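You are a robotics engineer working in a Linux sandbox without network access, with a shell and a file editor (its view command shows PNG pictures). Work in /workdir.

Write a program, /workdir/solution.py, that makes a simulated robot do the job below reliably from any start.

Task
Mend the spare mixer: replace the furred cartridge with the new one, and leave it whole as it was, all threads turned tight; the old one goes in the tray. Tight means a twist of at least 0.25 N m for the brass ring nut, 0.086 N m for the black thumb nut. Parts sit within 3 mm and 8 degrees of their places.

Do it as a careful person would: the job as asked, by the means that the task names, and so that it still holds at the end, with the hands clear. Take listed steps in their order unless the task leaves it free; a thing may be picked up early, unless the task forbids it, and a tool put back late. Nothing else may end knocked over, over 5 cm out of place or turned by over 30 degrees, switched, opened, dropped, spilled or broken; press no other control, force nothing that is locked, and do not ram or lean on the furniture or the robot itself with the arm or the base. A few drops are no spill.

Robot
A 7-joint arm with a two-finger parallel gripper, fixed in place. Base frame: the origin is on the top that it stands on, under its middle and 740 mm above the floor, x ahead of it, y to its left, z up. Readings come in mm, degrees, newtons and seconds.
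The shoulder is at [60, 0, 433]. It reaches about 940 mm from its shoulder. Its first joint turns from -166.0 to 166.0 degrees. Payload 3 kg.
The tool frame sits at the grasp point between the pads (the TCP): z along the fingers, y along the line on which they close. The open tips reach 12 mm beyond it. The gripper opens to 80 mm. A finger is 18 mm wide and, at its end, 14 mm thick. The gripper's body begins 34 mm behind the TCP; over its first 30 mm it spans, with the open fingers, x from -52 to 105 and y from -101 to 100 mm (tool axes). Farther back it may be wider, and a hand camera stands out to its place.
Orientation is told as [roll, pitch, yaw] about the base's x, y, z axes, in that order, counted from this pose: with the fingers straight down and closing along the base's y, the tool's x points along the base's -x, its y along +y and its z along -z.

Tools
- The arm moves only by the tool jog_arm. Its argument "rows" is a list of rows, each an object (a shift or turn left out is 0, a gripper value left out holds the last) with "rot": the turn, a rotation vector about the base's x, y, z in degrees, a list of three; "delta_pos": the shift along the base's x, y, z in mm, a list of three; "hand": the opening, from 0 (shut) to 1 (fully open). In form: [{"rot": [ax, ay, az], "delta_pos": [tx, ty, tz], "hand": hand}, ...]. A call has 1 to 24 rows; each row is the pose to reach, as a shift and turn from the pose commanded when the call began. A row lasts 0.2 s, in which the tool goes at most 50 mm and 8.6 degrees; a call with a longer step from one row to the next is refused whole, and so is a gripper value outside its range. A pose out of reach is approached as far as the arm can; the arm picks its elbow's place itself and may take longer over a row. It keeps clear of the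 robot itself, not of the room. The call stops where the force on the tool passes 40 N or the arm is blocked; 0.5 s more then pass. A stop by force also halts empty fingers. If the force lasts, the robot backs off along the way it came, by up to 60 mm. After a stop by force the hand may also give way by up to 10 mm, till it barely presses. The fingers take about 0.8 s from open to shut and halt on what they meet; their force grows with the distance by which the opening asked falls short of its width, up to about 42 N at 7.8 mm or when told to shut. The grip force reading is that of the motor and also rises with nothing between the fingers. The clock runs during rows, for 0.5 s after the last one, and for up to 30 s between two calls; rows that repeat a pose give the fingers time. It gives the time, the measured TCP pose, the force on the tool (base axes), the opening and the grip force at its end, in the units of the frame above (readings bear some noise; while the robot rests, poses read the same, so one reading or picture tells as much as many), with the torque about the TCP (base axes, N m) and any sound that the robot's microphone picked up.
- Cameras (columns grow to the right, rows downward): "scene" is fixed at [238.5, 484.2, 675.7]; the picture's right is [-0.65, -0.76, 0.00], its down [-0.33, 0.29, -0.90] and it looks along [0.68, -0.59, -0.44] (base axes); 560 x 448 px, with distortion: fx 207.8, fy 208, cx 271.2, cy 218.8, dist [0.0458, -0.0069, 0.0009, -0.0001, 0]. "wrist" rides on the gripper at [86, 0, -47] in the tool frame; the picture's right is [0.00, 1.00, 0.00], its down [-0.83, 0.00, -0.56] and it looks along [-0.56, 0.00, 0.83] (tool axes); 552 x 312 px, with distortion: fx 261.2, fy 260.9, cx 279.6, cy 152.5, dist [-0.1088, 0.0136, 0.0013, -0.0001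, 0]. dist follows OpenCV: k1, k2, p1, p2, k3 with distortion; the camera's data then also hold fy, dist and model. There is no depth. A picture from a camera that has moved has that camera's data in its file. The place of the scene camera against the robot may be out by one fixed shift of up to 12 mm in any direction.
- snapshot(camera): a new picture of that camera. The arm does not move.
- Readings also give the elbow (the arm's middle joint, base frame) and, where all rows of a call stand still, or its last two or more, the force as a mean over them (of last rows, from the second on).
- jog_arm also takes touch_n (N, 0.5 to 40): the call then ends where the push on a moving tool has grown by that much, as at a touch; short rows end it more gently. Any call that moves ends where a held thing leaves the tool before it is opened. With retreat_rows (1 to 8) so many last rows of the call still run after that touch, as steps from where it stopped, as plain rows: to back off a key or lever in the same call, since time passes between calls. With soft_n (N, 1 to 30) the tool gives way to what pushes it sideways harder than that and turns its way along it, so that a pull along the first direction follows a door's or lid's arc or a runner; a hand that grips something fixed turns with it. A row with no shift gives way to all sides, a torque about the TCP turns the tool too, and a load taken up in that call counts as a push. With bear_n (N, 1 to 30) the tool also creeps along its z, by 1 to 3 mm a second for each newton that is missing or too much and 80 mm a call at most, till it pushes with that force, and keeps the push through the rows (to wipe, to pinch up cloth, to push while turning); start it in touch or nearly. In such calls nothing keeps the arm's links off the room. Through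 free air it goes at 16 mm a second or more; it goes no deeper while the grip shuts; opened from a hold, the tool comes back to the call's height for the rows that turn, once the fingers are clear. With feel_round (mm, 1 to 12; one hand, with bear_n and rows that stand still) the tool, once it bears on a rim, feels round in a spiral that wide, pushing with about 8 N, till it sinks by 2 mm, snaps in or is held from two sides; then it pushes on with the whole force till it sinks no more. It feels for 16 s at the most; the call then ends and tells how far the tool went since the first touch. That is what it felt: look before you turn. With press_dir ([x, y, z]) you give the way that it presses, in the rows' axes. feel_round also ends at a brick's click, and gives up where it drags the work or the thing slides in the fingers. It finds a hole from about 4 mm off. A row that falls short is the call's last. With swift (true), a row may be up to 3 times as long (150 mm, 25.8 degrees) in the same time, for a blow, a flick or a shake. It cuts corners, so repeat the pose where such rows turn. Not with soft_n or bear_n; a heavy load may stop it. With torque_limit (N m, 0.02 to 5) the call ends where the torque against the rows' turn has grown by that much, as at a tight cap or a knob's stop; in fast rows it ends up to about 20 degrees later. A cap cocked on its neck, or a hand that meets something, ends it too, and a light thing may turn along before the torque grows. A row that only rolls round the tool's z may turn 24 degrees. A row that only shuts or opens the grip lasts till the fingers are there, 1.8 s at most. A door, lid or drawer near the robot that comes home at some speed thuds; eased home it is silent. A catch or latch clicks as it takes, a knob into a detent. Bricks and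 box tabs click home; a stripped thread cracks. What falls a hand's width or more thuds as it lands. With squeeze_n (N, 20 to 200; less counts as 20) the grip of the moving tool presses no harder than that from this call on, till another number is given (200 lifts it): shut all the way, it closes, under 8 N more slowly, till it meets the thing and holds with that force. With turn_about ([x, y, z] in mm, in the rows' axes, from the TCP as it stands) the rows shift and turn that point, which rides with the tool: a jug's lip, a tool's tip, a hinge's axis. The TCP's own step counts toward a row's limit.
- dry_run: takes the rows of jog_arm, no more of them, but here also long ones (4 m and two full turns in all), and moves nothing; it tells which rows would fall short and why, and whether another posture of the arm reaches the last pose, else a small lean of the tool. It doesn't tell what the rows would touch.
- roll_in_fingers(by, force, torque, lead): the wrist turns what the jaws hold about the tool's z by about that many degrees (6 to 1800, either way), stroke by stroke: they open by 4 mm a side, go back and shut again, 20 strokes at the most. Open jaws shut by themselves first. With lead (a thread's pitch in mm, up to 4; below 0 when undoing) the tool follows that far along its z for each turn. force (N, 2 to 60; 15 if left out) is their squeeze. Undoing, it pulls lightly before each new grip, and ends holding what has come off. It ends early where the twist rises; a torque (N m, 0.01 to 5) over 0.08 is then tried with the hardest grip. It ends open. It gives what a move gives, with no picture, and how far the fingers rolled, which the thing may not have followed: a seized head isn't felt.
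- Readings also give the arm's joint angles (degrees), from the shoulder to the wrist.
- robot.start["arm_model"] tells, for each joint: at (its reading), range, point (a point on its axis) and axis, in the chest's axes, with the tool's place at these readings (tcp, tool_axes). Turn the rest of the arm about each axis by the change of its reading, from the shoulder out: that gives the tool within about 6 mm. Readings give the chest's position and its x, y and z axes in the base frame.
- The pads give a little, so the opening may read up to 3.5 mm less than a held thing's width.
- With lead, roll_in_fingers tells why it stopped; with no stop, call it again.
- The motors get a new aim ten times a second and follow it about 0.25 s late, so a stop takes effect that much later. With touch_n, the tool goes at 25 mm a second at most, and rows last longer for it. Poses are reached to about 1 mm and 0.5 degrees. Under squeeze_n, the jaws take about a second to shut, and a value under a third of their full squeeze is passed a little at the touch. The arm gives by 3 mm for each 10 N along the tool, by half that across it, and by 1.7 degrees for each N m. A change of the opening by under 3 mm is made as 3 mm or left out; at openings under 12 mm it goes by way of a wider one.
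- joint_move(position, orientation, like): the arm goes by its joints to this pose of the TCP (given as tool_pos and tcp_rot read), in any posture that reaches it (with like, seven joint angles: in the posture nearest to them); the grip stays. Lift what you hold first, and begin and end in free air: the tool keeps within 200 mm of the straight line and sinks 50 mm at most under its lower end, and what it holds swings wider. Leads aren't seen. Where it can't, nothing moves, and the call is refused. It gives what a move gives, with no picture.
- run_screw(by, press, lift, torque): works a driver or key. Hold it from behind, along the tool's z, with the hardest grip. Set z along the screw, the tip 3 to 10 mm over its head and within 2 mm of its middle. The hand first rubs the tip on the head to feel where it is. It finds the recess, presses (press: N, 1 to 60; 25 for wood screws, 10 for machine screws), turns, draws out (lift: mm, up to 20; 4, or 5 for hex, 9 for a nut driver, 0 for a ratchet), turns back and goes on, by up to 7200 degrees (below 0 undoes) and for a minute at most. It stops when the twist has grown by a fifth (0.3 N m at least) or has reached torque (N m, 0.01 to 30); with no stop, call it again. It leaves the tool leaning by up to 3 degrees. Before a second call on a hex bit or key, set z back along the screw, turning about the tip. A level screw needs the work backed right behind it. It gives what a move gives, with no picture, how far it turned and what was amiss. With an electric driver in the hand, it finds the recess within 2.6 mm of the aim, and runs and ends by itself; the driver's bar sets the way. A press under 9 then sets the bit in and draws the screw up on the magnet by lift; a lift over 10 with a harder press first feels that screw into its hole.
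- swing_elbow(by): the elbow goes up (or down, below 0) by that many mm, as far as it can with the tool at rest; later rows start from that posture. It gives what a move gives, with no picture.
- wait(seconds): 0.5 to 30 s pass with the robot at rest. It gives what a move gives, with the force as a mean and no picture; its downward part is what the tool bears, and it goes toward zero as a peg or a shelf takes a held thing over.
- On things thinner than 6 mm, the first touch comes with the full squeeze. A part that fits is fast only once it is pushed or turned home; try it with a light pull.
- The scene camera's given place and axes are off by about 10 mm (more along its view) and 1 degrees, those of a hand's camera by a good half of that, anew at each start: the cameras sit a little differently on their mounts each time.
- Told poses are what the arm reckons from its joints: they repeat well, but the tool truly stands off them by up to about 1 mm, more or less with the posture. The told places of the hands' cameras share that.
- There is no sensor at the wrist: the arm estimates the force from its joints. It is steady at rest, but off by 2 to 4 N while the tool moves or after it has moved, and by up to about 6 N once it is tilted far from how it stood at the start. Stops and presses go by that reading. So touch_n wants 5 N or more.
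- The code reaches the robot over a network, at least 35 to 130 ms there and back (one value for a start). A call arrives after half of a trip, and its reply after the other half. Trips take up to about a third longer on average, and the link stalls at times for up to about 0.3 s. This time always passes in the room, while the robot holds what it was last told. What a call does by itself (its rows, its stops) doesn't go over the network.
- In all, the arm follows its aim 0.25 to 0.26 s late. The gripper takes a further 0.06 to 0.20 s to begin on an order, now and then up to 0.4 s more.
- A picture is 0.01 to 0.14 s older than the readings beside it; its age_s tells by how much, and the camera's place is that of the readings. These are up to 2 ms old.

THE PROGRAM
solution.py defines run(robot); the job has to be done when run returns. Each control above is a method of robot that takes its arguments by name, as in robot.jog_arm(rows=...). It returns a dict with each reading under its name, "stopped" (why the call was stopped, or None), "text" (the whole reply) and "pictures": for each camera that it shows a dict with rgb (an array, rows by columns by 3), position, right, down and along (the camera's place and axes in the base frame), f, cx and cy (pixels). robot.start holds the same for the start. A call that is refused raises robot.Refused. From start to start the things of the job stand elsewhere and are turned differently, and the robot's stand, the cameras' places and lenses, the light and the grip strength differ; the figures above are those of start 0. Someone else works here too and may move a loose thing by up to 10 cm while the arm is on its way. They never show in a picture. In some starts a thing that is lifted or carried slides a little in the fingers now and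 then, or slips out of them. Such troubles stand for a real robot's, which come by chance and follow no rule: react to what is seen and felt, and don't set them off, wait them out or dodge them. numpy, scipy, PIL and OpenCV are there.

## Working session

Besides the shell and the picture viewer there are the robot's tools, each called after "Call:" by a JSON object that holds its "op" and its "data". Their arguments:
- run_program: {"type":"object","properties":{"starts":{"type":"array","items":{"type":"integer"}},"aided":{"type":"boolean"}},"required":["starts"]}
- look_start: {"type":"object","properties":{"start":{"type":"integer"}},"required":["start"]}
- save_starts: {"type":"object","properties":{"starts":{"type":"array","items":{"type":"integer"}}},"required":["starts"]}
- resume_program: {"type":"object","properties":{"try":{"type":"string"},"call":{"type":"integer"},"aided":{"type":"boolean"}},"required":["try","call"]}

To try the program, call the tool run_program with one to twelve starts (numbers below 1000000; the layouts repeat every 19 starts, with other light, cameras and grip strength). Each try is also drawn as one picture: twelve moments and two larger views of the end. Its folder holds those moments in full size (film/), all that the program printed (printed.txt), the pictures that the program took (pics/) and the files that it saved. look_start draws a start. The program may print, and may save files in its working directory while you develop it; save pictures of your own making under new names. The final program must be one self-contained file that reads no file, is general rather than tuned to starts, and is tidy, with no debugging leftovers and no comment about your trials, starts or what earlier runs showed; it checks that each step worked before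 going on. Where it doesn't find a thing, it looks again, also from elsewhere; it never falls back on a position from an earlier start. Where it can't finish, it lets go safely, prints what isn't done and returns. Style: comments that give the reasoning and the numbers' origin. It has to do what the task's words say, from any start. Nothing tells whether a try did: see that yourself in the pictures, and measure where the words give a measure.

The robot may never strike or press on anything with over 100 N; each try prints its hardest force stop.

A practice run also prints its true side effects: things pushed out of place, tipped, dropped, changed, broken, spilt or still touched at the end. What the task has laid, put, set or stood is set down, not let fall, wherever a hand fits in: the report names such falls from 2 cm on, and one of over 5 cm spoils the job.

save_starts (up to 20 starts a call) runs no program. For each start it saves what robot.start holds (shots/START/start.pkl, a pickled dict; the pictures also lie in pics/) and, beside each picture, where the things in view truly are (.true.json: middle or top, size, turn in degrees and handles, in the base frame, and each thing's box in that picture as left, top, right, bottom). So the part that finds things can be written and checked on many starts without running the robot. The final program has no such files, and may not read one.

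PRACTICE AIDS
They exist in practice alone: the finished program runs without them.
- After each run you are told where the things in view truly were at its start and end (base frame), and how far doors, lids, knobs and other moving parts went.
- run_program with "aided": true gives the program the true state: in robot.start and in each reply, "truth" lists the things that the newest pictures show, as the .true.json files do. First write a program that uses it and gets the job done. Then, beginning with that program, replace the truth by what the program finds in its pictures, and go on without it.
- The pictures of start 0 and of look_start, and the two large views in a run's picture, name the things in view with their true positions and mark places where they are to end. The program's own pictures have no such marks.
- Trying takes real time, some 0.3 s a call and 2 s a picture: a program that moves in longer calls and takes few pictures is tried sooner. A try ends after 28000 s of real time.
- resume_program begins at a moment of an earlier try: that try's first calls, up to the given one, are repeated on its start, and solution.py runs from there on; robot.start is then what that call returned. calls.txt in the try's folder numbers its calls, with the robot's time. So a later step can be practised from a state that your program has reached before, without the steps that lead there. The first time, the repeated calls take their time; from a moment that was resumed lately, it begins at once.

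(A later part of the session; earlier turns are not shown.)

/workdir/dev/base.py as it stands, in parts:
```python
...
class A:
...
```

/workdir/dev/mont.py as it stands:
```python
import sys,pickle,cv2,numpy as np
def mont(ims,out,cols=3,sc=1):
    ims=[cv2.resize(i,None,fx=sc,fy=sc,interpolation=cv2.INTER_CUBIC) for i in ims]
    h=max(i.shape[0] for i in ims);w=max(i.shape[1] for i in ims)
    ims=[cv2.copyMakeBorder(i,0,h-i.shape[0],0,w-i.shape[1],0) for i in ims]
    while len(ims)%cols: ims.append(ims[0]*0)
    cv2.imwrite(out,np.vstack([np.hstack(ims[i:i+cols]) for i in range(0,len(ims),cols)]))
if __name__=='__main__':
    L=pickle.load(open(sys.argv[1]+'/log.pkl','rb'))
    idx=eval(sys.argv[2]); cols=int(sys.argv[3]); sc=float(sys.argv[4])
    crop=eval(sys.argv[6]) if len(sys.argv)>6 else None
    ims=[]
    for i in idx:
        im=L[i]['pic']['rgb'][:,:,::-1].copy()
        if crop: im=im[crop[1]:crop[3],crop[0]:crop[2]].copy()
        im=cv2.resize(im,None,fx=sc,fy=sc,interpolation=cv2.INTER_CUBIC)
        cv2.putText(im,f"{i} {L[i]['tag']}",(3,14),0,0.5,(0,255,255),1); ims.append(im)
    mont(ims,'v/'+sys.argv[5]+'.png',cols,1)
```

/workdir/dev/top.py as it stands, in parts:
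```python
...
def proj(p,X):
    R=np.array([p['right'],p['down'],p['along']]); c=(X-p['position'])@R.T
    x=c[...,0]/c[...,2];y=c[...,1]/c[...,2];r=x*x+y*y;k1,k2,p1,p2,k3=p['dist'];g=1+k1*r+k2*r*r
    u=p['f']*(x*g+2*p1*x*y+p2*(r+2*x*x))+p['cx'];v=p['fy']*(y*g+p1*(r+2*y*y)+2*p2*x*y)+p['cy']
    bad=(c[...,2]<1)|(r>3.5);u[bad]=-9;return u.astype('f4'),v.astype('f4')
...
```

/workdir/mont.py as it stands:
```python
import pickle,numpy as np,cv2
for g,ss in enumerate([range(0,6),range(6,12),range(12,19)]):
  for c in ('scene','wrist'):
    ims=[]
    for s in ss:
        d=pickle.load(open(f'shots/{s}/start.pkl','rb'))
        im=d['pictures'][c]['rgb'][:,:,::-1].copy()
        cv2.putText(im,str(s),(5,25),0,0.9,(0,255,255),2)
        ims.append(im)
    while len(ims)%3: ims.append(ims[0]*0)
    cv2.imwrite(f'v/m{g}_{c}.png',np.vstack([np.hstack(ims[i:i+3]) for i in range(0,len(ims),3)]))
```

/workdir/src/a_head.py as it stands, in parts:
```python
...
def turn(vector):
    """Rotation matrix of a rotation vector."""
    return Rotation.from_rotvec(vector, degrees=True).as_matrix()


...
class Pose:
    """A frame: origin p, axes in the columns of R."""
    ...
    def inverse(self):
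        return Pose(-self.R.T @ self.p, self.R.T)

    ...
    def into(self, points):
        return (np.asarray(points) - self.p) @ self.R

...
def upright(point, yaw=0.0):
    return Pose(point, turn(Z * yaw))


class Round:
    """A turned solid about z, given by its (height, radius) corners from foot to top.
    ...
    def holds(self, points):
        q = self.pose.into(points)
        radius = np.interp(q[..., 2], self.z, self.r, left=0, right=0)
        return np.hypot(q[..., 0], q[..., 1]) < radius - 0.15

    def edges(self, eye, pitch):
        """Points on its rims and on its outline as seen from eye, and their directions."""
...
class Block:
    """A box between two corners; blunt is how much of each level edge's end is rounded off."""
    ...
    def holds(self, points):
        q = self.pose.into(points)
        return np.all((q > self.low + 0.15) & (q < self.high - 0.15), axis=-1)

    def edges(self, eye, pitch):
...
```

```bash
cd /workdir && cat > src/c_fit.py <<'E'


# -------------------------------------------------------------------- seeing

class View:
    """One picture. For the hand camera, mount is its pose in the tool frame."""

    def __init__(self, picture, tool=None, mount=None, opening=0.0):
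        self.rgb = picture["rgb"].astype(np.float32)
        self.soft = cv2.GaussianBlur(self.rgb, (0, 0), 0.7)
        self.size = np.array(self.rgb.shape[1::-1])
        self.focal = np.array([picture["f"], picture.get("fy", picture["f"])])
        self.middle = np.array([picture["cx"], picture["cy"]])
        self.dist = np.array(picture.get("dist", np.zeros(5)), float)
        told = Pose(picture["position"], Rotation.from_matrix(
            np.c_[picture["right"], picture["down"], picture["along"]]).as_matrix())
        self.tool = tool or Pose()
        self.mount = mount or self.tool.inverse() @ told
        self.fingers = finger_solids(opening) if tool else []

    @property
    def camera(self):
        return self.tool @ self.mount

    def project(self, points, camera=None):
        q = (camera or self.camera).into(points)
        depth = np.maximum(q[..., 2], 1.0)
        x, y = np.clip(q[..., 0] / depth, -3, 3), np.clip(q[..., 1] / depth, -3, 3)
        k1, k2, p1, p2, k3 = self.dist
        rr = np.minimum(x * x + y * y, 4.0)      # the lens polynomial folds back far outside
        gain = 1 + rr * (k1 + rr * (k2 + rr * k3))
        u = x * gain + 2 * p1 * x * y + p2 * (rr + 2 * x * x)
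        v = y * gain + p1 * (rr + 2 * y * y) + 2 * p2 * x * y
        return np.stack([u, v], -1) * self.focal + self.middle

    def on_level(self, pixels, z):
        """Where the rays through these pixels meet the level z."""
        lens = np.array([[self.focal[0], 0, self.middle[0]],
                         [0, self.focal[1], self.middle[1]], [0, 0, 1]])
        flat = cv2.undistortPointsIter(np.array(pixels, float).reshape(-1, 1, 2), lens, self.dist,
                                       None, None, (cv2.TERM_CRITERIA_COUNT, 30, 0))[:, 0]
        camera = self.camera
        rays = np.c_[flat, np.ones(len(flat))] @ camera.R.T
        return camera.p + rays * ((z - camera.p[2]) / np.minimum(rays[:, 2:], -1e-3))

    def frames(self, pixels, border=3):
        return np.all((pixels >= border) & (pixels <= self.size - 1 - border), axis=-1)

    def sample(self, pixels, image=None):
        image = self.soft if image is None else image
        where = [pixels[..., 1], pixels[..., 0]]
        return np.stack([ndimage.map_coordinates(layer, where, order=1, mode="nearest")
                         for layer in np.atleast_3d(image).transpose(2, 0, 1)], -1)

    def sees(self, points, things=()):
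        """Which points are in the picture and not behind a finger or one of the (solids, pose)."""
        seen = self.frames(self.project(points))
        eye = self.camera.p
        for finger in self.fingers:
            a, b = self.tool.into(points), self.tool.into(eye)
            t = np.sort([(side - a) / (b - a + 1e-9) for side in (finger.low, finger.high)], axis=0)
            seen &= np.maximum(t[0].max(-1), 0) > np.minimum(t[1].min(-1), 1)
        if things:
            rays = eye - points[seen]
            rays /= np.linalg.norm(rays, axis=1, keepdims=True)
            walk = points[seen, None] + rays[:, None] * np.geomspace(1, 220, 40)[:, None]
            clear = np.ones(len(rays), bool)
            for solids, pose in things:
                local = pose.into(walk)
                for solid in solids:
                    clear &= ~solid.holds(local).any(1)
            seen[seen] = clear
        return seen

    def outline(self, solids, pose, others=(), pixels_apart=3.0):
        """A thing's visible edges: points in its own frame, their pixels, and normals there."""
        eye = pose.into(self.camera.p)
        points, ways = [], []
        for solid in solids:
            far = np.linalg.norm(solid.edges(eye, 1e3)[0].mean(0) - eye)
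            found = solid.edges(eye, pixels_apart * far / self.focal[0])
            points.append(found[0])
            ways.append(found[1])
        points, ways = np.vstack(points), np.vstack(ways)
        seen = self.sees(pose.out(points), [(solids, pose), *others])
        points, ways = points[seen], ways[seen]
        pixels = self.project(pose.out(points))
        along = self.project(pose.out(points + 0.1 * ways)) - pixels
        along /= np.linalg.norm(along, axis=1, keepdims=True) + 1e-12
        return points, pixels, along[:, ::-1] * (1, -1)

    def nearest_edges(self, pixels, normals, reach):
        """How far along each normal the best colour step lies, and a weight of 0 to 1 for it."""
        steps = np.arange(-reach - 1, reach + 1.25, 0.5)
        line = pixels[:, None] + normals[:, None] * steps[:, None]
        side = normals[:, None, ::-1] * (1, -1)
        colours = (self.sample(line - side) + self.sample(line) + self.sample(line + side)) / 3
        slope = np.linalg.norm(colours[:, 3:] - colours[:, :-3], axis=-1) / 1.5
        steps = (steps[3:] + steps[:-3]) / 2
        inner = slope[:, 1:-1]
        peaks = (inner >= slope[:, :-2]) & (inner >= slope[:, 2:])
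        # A near edge counts for more than a strong one: reflections on chrome are strong too.
        merit = peaks * inner / (inner + 8) * np.exp(-(steps[1:-1] / reach) ** 2)
        rows, best = np.arange(len(pixels)), merit.argmax(1) + 1
        a, b, c = slope[rows, best - 1], slope[rows, best], slope[rows, best + 1]
        offsets = steps[best] + 0.25 * np.clip((a - c) / np.minimum(a - 2 * b + c, -1e-6), -1, 1)
        # Grain alone gives slopes of up to about 2 grey levels a pixel.
        return offsets, np.clip((b - 2) / 5, 0, 1) * (merit.max(1) > 0)


def fit_edges(views, solids, place, spread, reaches, others=(), mount=None):
    """Fit a model's edges to the pictures.

    place(x) gives the model's pose for the unknowns x, which start at 0 and are
    expected within spread; mount(x), if given, the camera's. reaches are the search
    widths in pixels, round by round. Gives x and the share of the model's visible
    edges that then lie on an edge of the pictures.
    """
    spread = np.array(spread, float)
    x = np.zeros(len(spread))

    def misses(x, matches):
        pose = place(x)
        return np.concatenate([
            np.sum((view.project(pose.out(points), mount and view.tool @ mount(x)) - found) * normals, 1)
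            for view, points, found, normals in matches])

    for reach in reaches:
        matches, weights = [], []
        for view in views:
            if mount:
                view.mount = mount(x)
            points, pixels, normals = view.outline(solids, place(x), others)
            offsets, weight = view.nearest_edges(pixels, normals, reach)
            matches.append((view, points, pixels + normals * offsets[:, None], normals))
            weights.append(weight)
        weights = np.concatenate(weights)
        if len(weights) < 12:
            return x, 0.0
        miss = misses(x, matches)
        slopes = np.stack([(misses(x + step, matches) - miss) / 0.01
                           for step in 0.01 * np.eye(len(x))], 1)
        change = np.zeros(len(x))
        for scale in np.geomspace(reach, max(0.4, reach / 5), 6):
            trust = weights / (1 + ((miss + slopes @ change) / scale) ** 2) ** 2
            change = -np.linalg.solve(slopes.T @ (slopes * trust[:, None]) + np.diag(spread ** -2),
                                      slopes.T @ (trust * miss) + x / spread ** 2)
        x = x + change
    return x, float(np.mean(np.minimum(1, 2 * weights) * (np.abs(miss + slopes @ change) < 0.8)))
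E
cat > src/b_models.py <<'E'


# ------------------------------------------------- the things, as measured

BOARD_TOP = 10.0
BOARD = [Block((-260, -100, 0), (320, 100, BOARD_TOP), blunt=8)]
BODY = [Block((-55, -60, BOARD_TOP), (95, 60, 26), blunt=5),
        Round((26, 26.5), (113, 26.5))]
SPOUT = [Round((24, 12), (118, 12), pose=Pose((0, 0, 72), turn(Y * 80)))]
NECK = [Round((113, 20), (125, 20), bore=18)]
THUMB_NUT = [Round((0, 9), (13, 9), (14, 8))]
LEVER = [Round((0, 20), (17, 20), (21, 16), bore=2.7),
         Block((20, -8, -6), (88, 8, 0), pose=Pose((0, 0, 15), turn(Y * -10)))]
COLLAR = [Round((0, 26.5), (23, 26.5), (28.4, 21), bore=13)]
RING_NUT = [Round((0, 23.5), (16, 23.5), bore=13)]
CARTRIDGE = [Round((0, 17.5), (35, 17.5)), Round((35, 12), (48, 12)),
             Block((-5, -5, 48), (5, 5, 68)), Round((68, 2), (80, 2)),
             Block((17, -3, 20), (20.5, 3, 31))]


def finger_solids(opening):
    half = opening / 2
    boxes = [((-10, -0.5, -10), (10, 15, 13)), ((-12, 8, -22), (12, 24, -10)), ((-12, 14, -40), (12, 32, -22))]
    return [Block(*np.sort([(x, side * (half + y), z) for x, y, z in box], axis=0))
            for box in boxes for side in (-1, 1)]
E
cat > dev/geo.py <<'E'
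import sys,pickle,glob,json,copy
sys.path.insert(0,'/workdir/dev')
for f in sorted(glob.glob('/workdir/src/[a-f]_*.py')): exec(compile(open(f).read(),f,'exec'))
from mont import mont
R0=np.diag([-1.,1,-1])
def toolpose(r): return Pose(r['tool_pos'],Rotation.from_euler('xyz',r['tcp_rot'],degrees=True).as_matrix()@R0)
def load(run,mount=None):
    V=[]
    for l in pickle.load(open(f'/workdir/runs/{run}/log.pkl','rb')):
        v=View(l['pic'],toolpose(l['reading']),mount,l['reading']['opening']); v.tag=l['tag']; v.T={t['name']:t for t in l['snap'].get('truth',[]) if 'centre' in t}; V.append(v)
    return V
def moved(solids,z):
    out=[copy.copy(s) for s in solids]
    for s in out: s.pose=Pose((0,0,z))@s.pose
    return out
def draw(v,things,sc=3,crop=None,gam=1,pad=12,size=None):
    im=(255*(v.rgb[:,:,::-1]/255)**gam).astype('u1'); P=[v.outline(s,p)[1] for s,p in things]; A=np.vstack(P) if P else np.zeros((0,2))
    if crop is None: crop=(0,0,*v.size)
    if crop=='auto':
        if not len(A): A=np.array([[0,0],v.size])
        c=(A.min(0)+A.max(0))/2; h=(A.max(0)-A.min(0)).max()/2+pad; crop=(max(0,int(c[0]-h)),max(0,int(c[1]-h)),int(c[0]+h),int(c[1]+h))
        if size: sc=size/(2*h)
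    im=cv2.resize(im[crop[1]:crop[3],crop[0]:crop[2]],None,fx=sc,fy=sc,interpolation=cv2.INTER_CUBIC)
    for q in (A-crop[:2]+.5)*sc-.5: cv2.circle(im,(int(round(q[0]*4)),int(round(q[1]*4))),4,(0,255,0),-1,16,2)
    return im
E
cat > dev/g1.py <<'E'
exec(open('dev/geo.py').read())
V=load('002_start3')[:6]
def whole(): return BOARD+BODY+moved(COLLAR,113.2)+moved(LEVER,146)+moved(THUMB_NUT,167)
m0=V[0].mount
mount=lambda x: Pose(m0.p+x[3:6],turn(x[6:9])@m0.R)
place=lambda x: upright([290+x[0],370+x[1],0],90+x[2])
x,s=fit_edges(V,BOARD,place,[.5,.5,.5,5,5,5,.7,.7,.7],[10,6,3,2],[(whole(),place([0,0,0]))],mount); print(x.round(2),s)
m0=mount(x)
x,s=fit_edges(V,whole(),place,[.5,.5,.5,5,5,5,.7,.7,.7],[4,3,2,2],[(SPOUT,place([0,0,0]))],mount); print(x.round(2),s)
m=mount(x); pickle.dump((m.p,m.R),open('dev/m3.pkl','wb'))
mont([draw(V[i],[(whole()+SPOUT,place(x))],4,(190,0,430,270),.7) for i in (0,3)],'v/a.png',2)
E
python3 dev/g1.py
```

```text
[ 0.53 -0.89  0.02  2.43  0.35 -8.61 -0.53  0.08 -0.11] 0.8628891706466675
[ 0.15 -0.03  0.05  1.54  0.04  1.44  0.01 -0.31 -0.08] 0.6060730814933777
```

View /workdir/v/a.png

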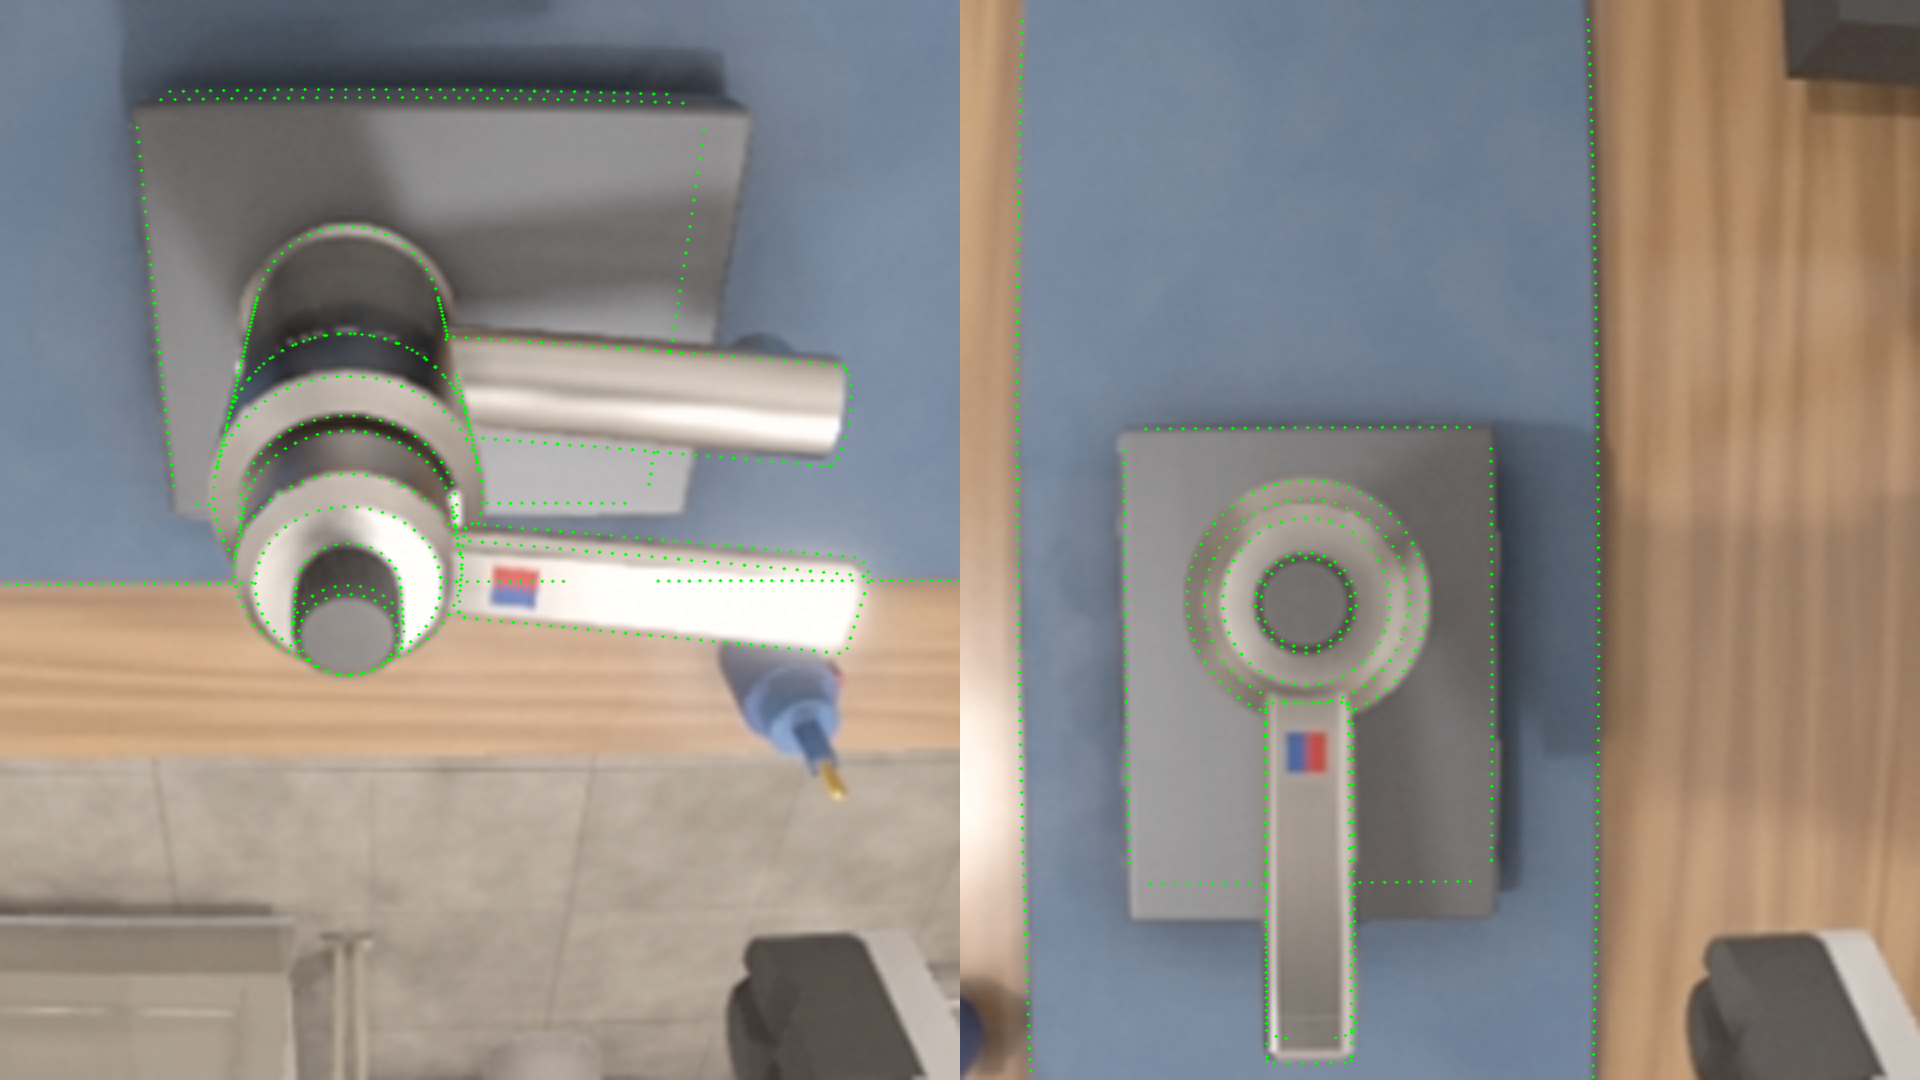

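```bash
cd /workdir && ls && wc -l src/*.py dev/*.py && cat src/a_head.py src/b_models.py
```

```text
dev
mont.py
pics
runs
shots
show.py
solution.py
src
start0
v
  154 src/a_head.py
   25 src/b_models.py
  149 src/c_fit.py
   63 dev/base.py
   24 dev/e1.py
   25 dev/e2.py
   43 dev/e3.py
   27 dev/e4.py
   27 dev/e5.py
   28 dev/e6.py
   16 dev/e7.py
   12 dev/e8.py
   16 dev/e9.py
   11 dev/g1.py
   25 dev/geo.py
   18 dev/mont.py
   18 dev/top.py
  681 total
"""Replace the cartridge of a single-lever mixer.

The mixer is taken apart from the top (thumb nut, lever, collar, ring nut), the
furred cartridge goes into the tray, and it is built up again round the new one
as its leaflet says: red lug in notch, collar clicks on, lever over spout.

Things are found by fitting the edges of simple solid models to the pictures of
the hand camera. Lengths are in mm, angles in degrees, forces in N.
"""
import cv2
import numpy as np
from scipy import ndimage
from scipy.spatial.transform import Rotation

X, Y, Z = np.eye(3)


class Trouble(Exception):
    """A step can't be finished."""


# ------------------------------------------------------------------ geometry

def turn(vector):
    """Rotation matrix of a rotation vector."""
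    return Rotation.from_rotvec(vector, degrees=True).as_matrix()


def turn_vector(matrix):
    return Rotation.from_matrix(matrix).as_rotvec(degrees=True)


def wrap(angle):
    return (angle + 180) % 360 - 180


def heading(vector):
    return float(np.degrees(np.arctan2(vector[1], vector[0])))


def towards(angle):
    return np.array([np.cos(np.radians(angle)), np.sin(np.radians(angle)), 0.0])


def at_height(point, z):
    return np.array([point[0], point[1], z], float)


def apart(a, b):
    """Distance between two points as seen from above."""
    return float(np.hypot(a[0] - b[0], a[1] - b[1]))


class Pose:
    """A frame: origin p, axes in the columns of R."""

    def __init__(self, p=(0, 0, 0), R=None):
        self.p = np.array(p, float)
        self.R = np.eye(3) if R is None else np.array(R, float)

    def __matmul__(self, other):
        return Pose(self.p + self.R @ other.p, self.R @ other.R)

    def inverse(self):
        return Pose(-self.R.T @ self.p, self.R.T)

    def out(self, points):
        """Points of this frame, told in the outer one."""
        return np.asarray(points) @ self.R.T + self.p

    def into(self, points):
        return (np.asarray(points) - self.p) @ self.R

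    @property
    def yaw(self):
        return heading(self.R[:, 0])

    @property
    def tilt(self):
        return float(np.degrees(np.arccos(np.clip(self.R[2, 2], -1, 1))))


def upright(point, yaw=0.0):
    return Pose(point, turn(Z * yaw))


class Round:
    """A turned solid about z, given by its (height, radius) corners from foot to top.

    bore is the radius of a hole in its top face.
    """

    def __init__(self, *corners, bore=0.0, pose=None):
        self.z, self.r = np.array(corners, float).T
        self.bore = bore
        self.pose = pose or Pose()

    def holds(self, points):
        q = self.pose.into(points)
        radius = np.interp(q[..., 2], self.z, self.r, left=0, right=0)
        return np.hypot(q[..., 0], q[..., 1]) < radius - 0.15

    def edges(self, eye, pitch):
        """Points on its rims and on its outline as seen from eye, and their directions."""
        eye = self.pose.into(eye)
        points, ways = [], []
        rims = list(zip(self.z, self.r)) + ([(self.z[-1], self.bore)] if self.bore else [])
        for z, r in rims:
            a = np.linspace(0, 2 * np.pi, max(10, int(2 * np.pi * r / pitch)), endpoint=False)
            points.append(np.c_[r * np.cos(a), r * np.sin(a), np.full(len(a), z)])
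            ways.append(np.c_[-np.sin(a), np.cos(a), np.zeros(len(a))])
        for z0, z1, r0, r1 in zip(self.z, self.z[1:], self.r, self.r[1:]):
            if z1 - z0 < 2:
                continue
            # The line of sight grazes a cone where it touches the cone's circle at eye level.
            graze = (r0 + (r1 - r0) * (eye[2] - z0) / (z1 - z0)) / max(np.hypot(*eye[:2]), 1e-6)
            if abs(graze) < 1:
                for side in (-1, 1):
                    way = towards(heading(eye) + side * np.degrees(np.arccos(graze)))
                    line, along = points_along(r0 * way + z0 * Z, r1 * way + z1 * Z, pitch)
                    points.append(line)
                    ways.append(along)
        return self.pose.out(np.vstack(points)), np.vstack(ways) @ self.pose.R.T


class Block:
    """A box between two corners; blunt is how much of each level edge's end is rounded off."""

    def __init__(self, low, high, blunt=0.0, pose=None):
        self.low, self.high = np.array(low, float), np.array(high, float)
        self.blunt = blunt
        self.pose = pose or Pose()

    def holds(self, points):
        q = self.pose.into(points)
        return np.all((q > self.low + 0.15) & (q < self.high - 0.15), axis=-1)

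    def edges(self, eye, pitch):
        lines = []
        for axis in range(2 if self.blunt else 3):
            for corner in np.ndindex(2, 2, 2):
                if not corner[axis]:
                    a = np.where(corner, self.high, self.low)
                    b = a.copy()
                    a[axis], b[axis] = self.low[axis] + self.blunt, self.high[axis] - self.blunt
                    lines.append(points_along(a, b, pitch))
        points, ways = (np.vstack(part) for part in zip(*lines))
        return self.pose.out(points), ways @ self.pose.R.T


def points_along(a, b, pitch):
    length = np.linalg.norm(b - a)
    n = max(1, int(length / pitch))
    return a + np.outer((np.arange(n) + 0.5) / n, b - a), np.tile((b - a) / length, (n, 1))


# ------------------------------------------------- the things, as measured

BOARD_TOP = 10.0
BOARD = [Block((-260, -100, 0), (320, 100, BOARD_TOP), blunt=8)]
BODY = [Block((-55, -60, BOARD_TOP), (95, 60, 26), blunt=5),
        Round((26, 26.5), (113, 26.5))]
SPOUT = [Round((24, 12), (118, 12), pose=Pose((0, 0, 72), turn(Y * 80)))]
NECK = [Round((113, 20), (125, 20), bore=18)]
THUMB_NUT = [Round((0, 9), (13, 9), (14, 8))]
LEVER = [Round((0, 20), (17, 20), (21, 16), bore=2.7),
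         Block((20, -8, -6), (88, 8, 0), pose=Pose((0, 0, 15), turn(Y * -10)))]
COLLAR = [Round((0, 26.5), (23, 26.5), (28.4, 21), bore=13)]
RING_NUT = [Round((0, 23.5), (16, 23.5), bore=13)]
CARTRIDGE = [Round((0, 17.5), (35, 17.5)), Round((35, 12), (48, 12)),
             Block((-5, -5, 48), (5, 5, 68)), Round((68, 2), (80, 2)),
             Block((17, -3, 20), (20.5, 3, 31))]


def finger_solids(opening):
    half = opening / 2
    boxes = [((-10, -0.5, -10), (10, 15, 13)), ((-12, 8, -22), (12, 24, -10)), ((-12, 14, -40), (12, 32, -22))]
    return [Block(*np.sort([(x, side * (half + y), z) for x, y, z in box], axis=0))
            for box in boxes for side in (-1, 1)]
```

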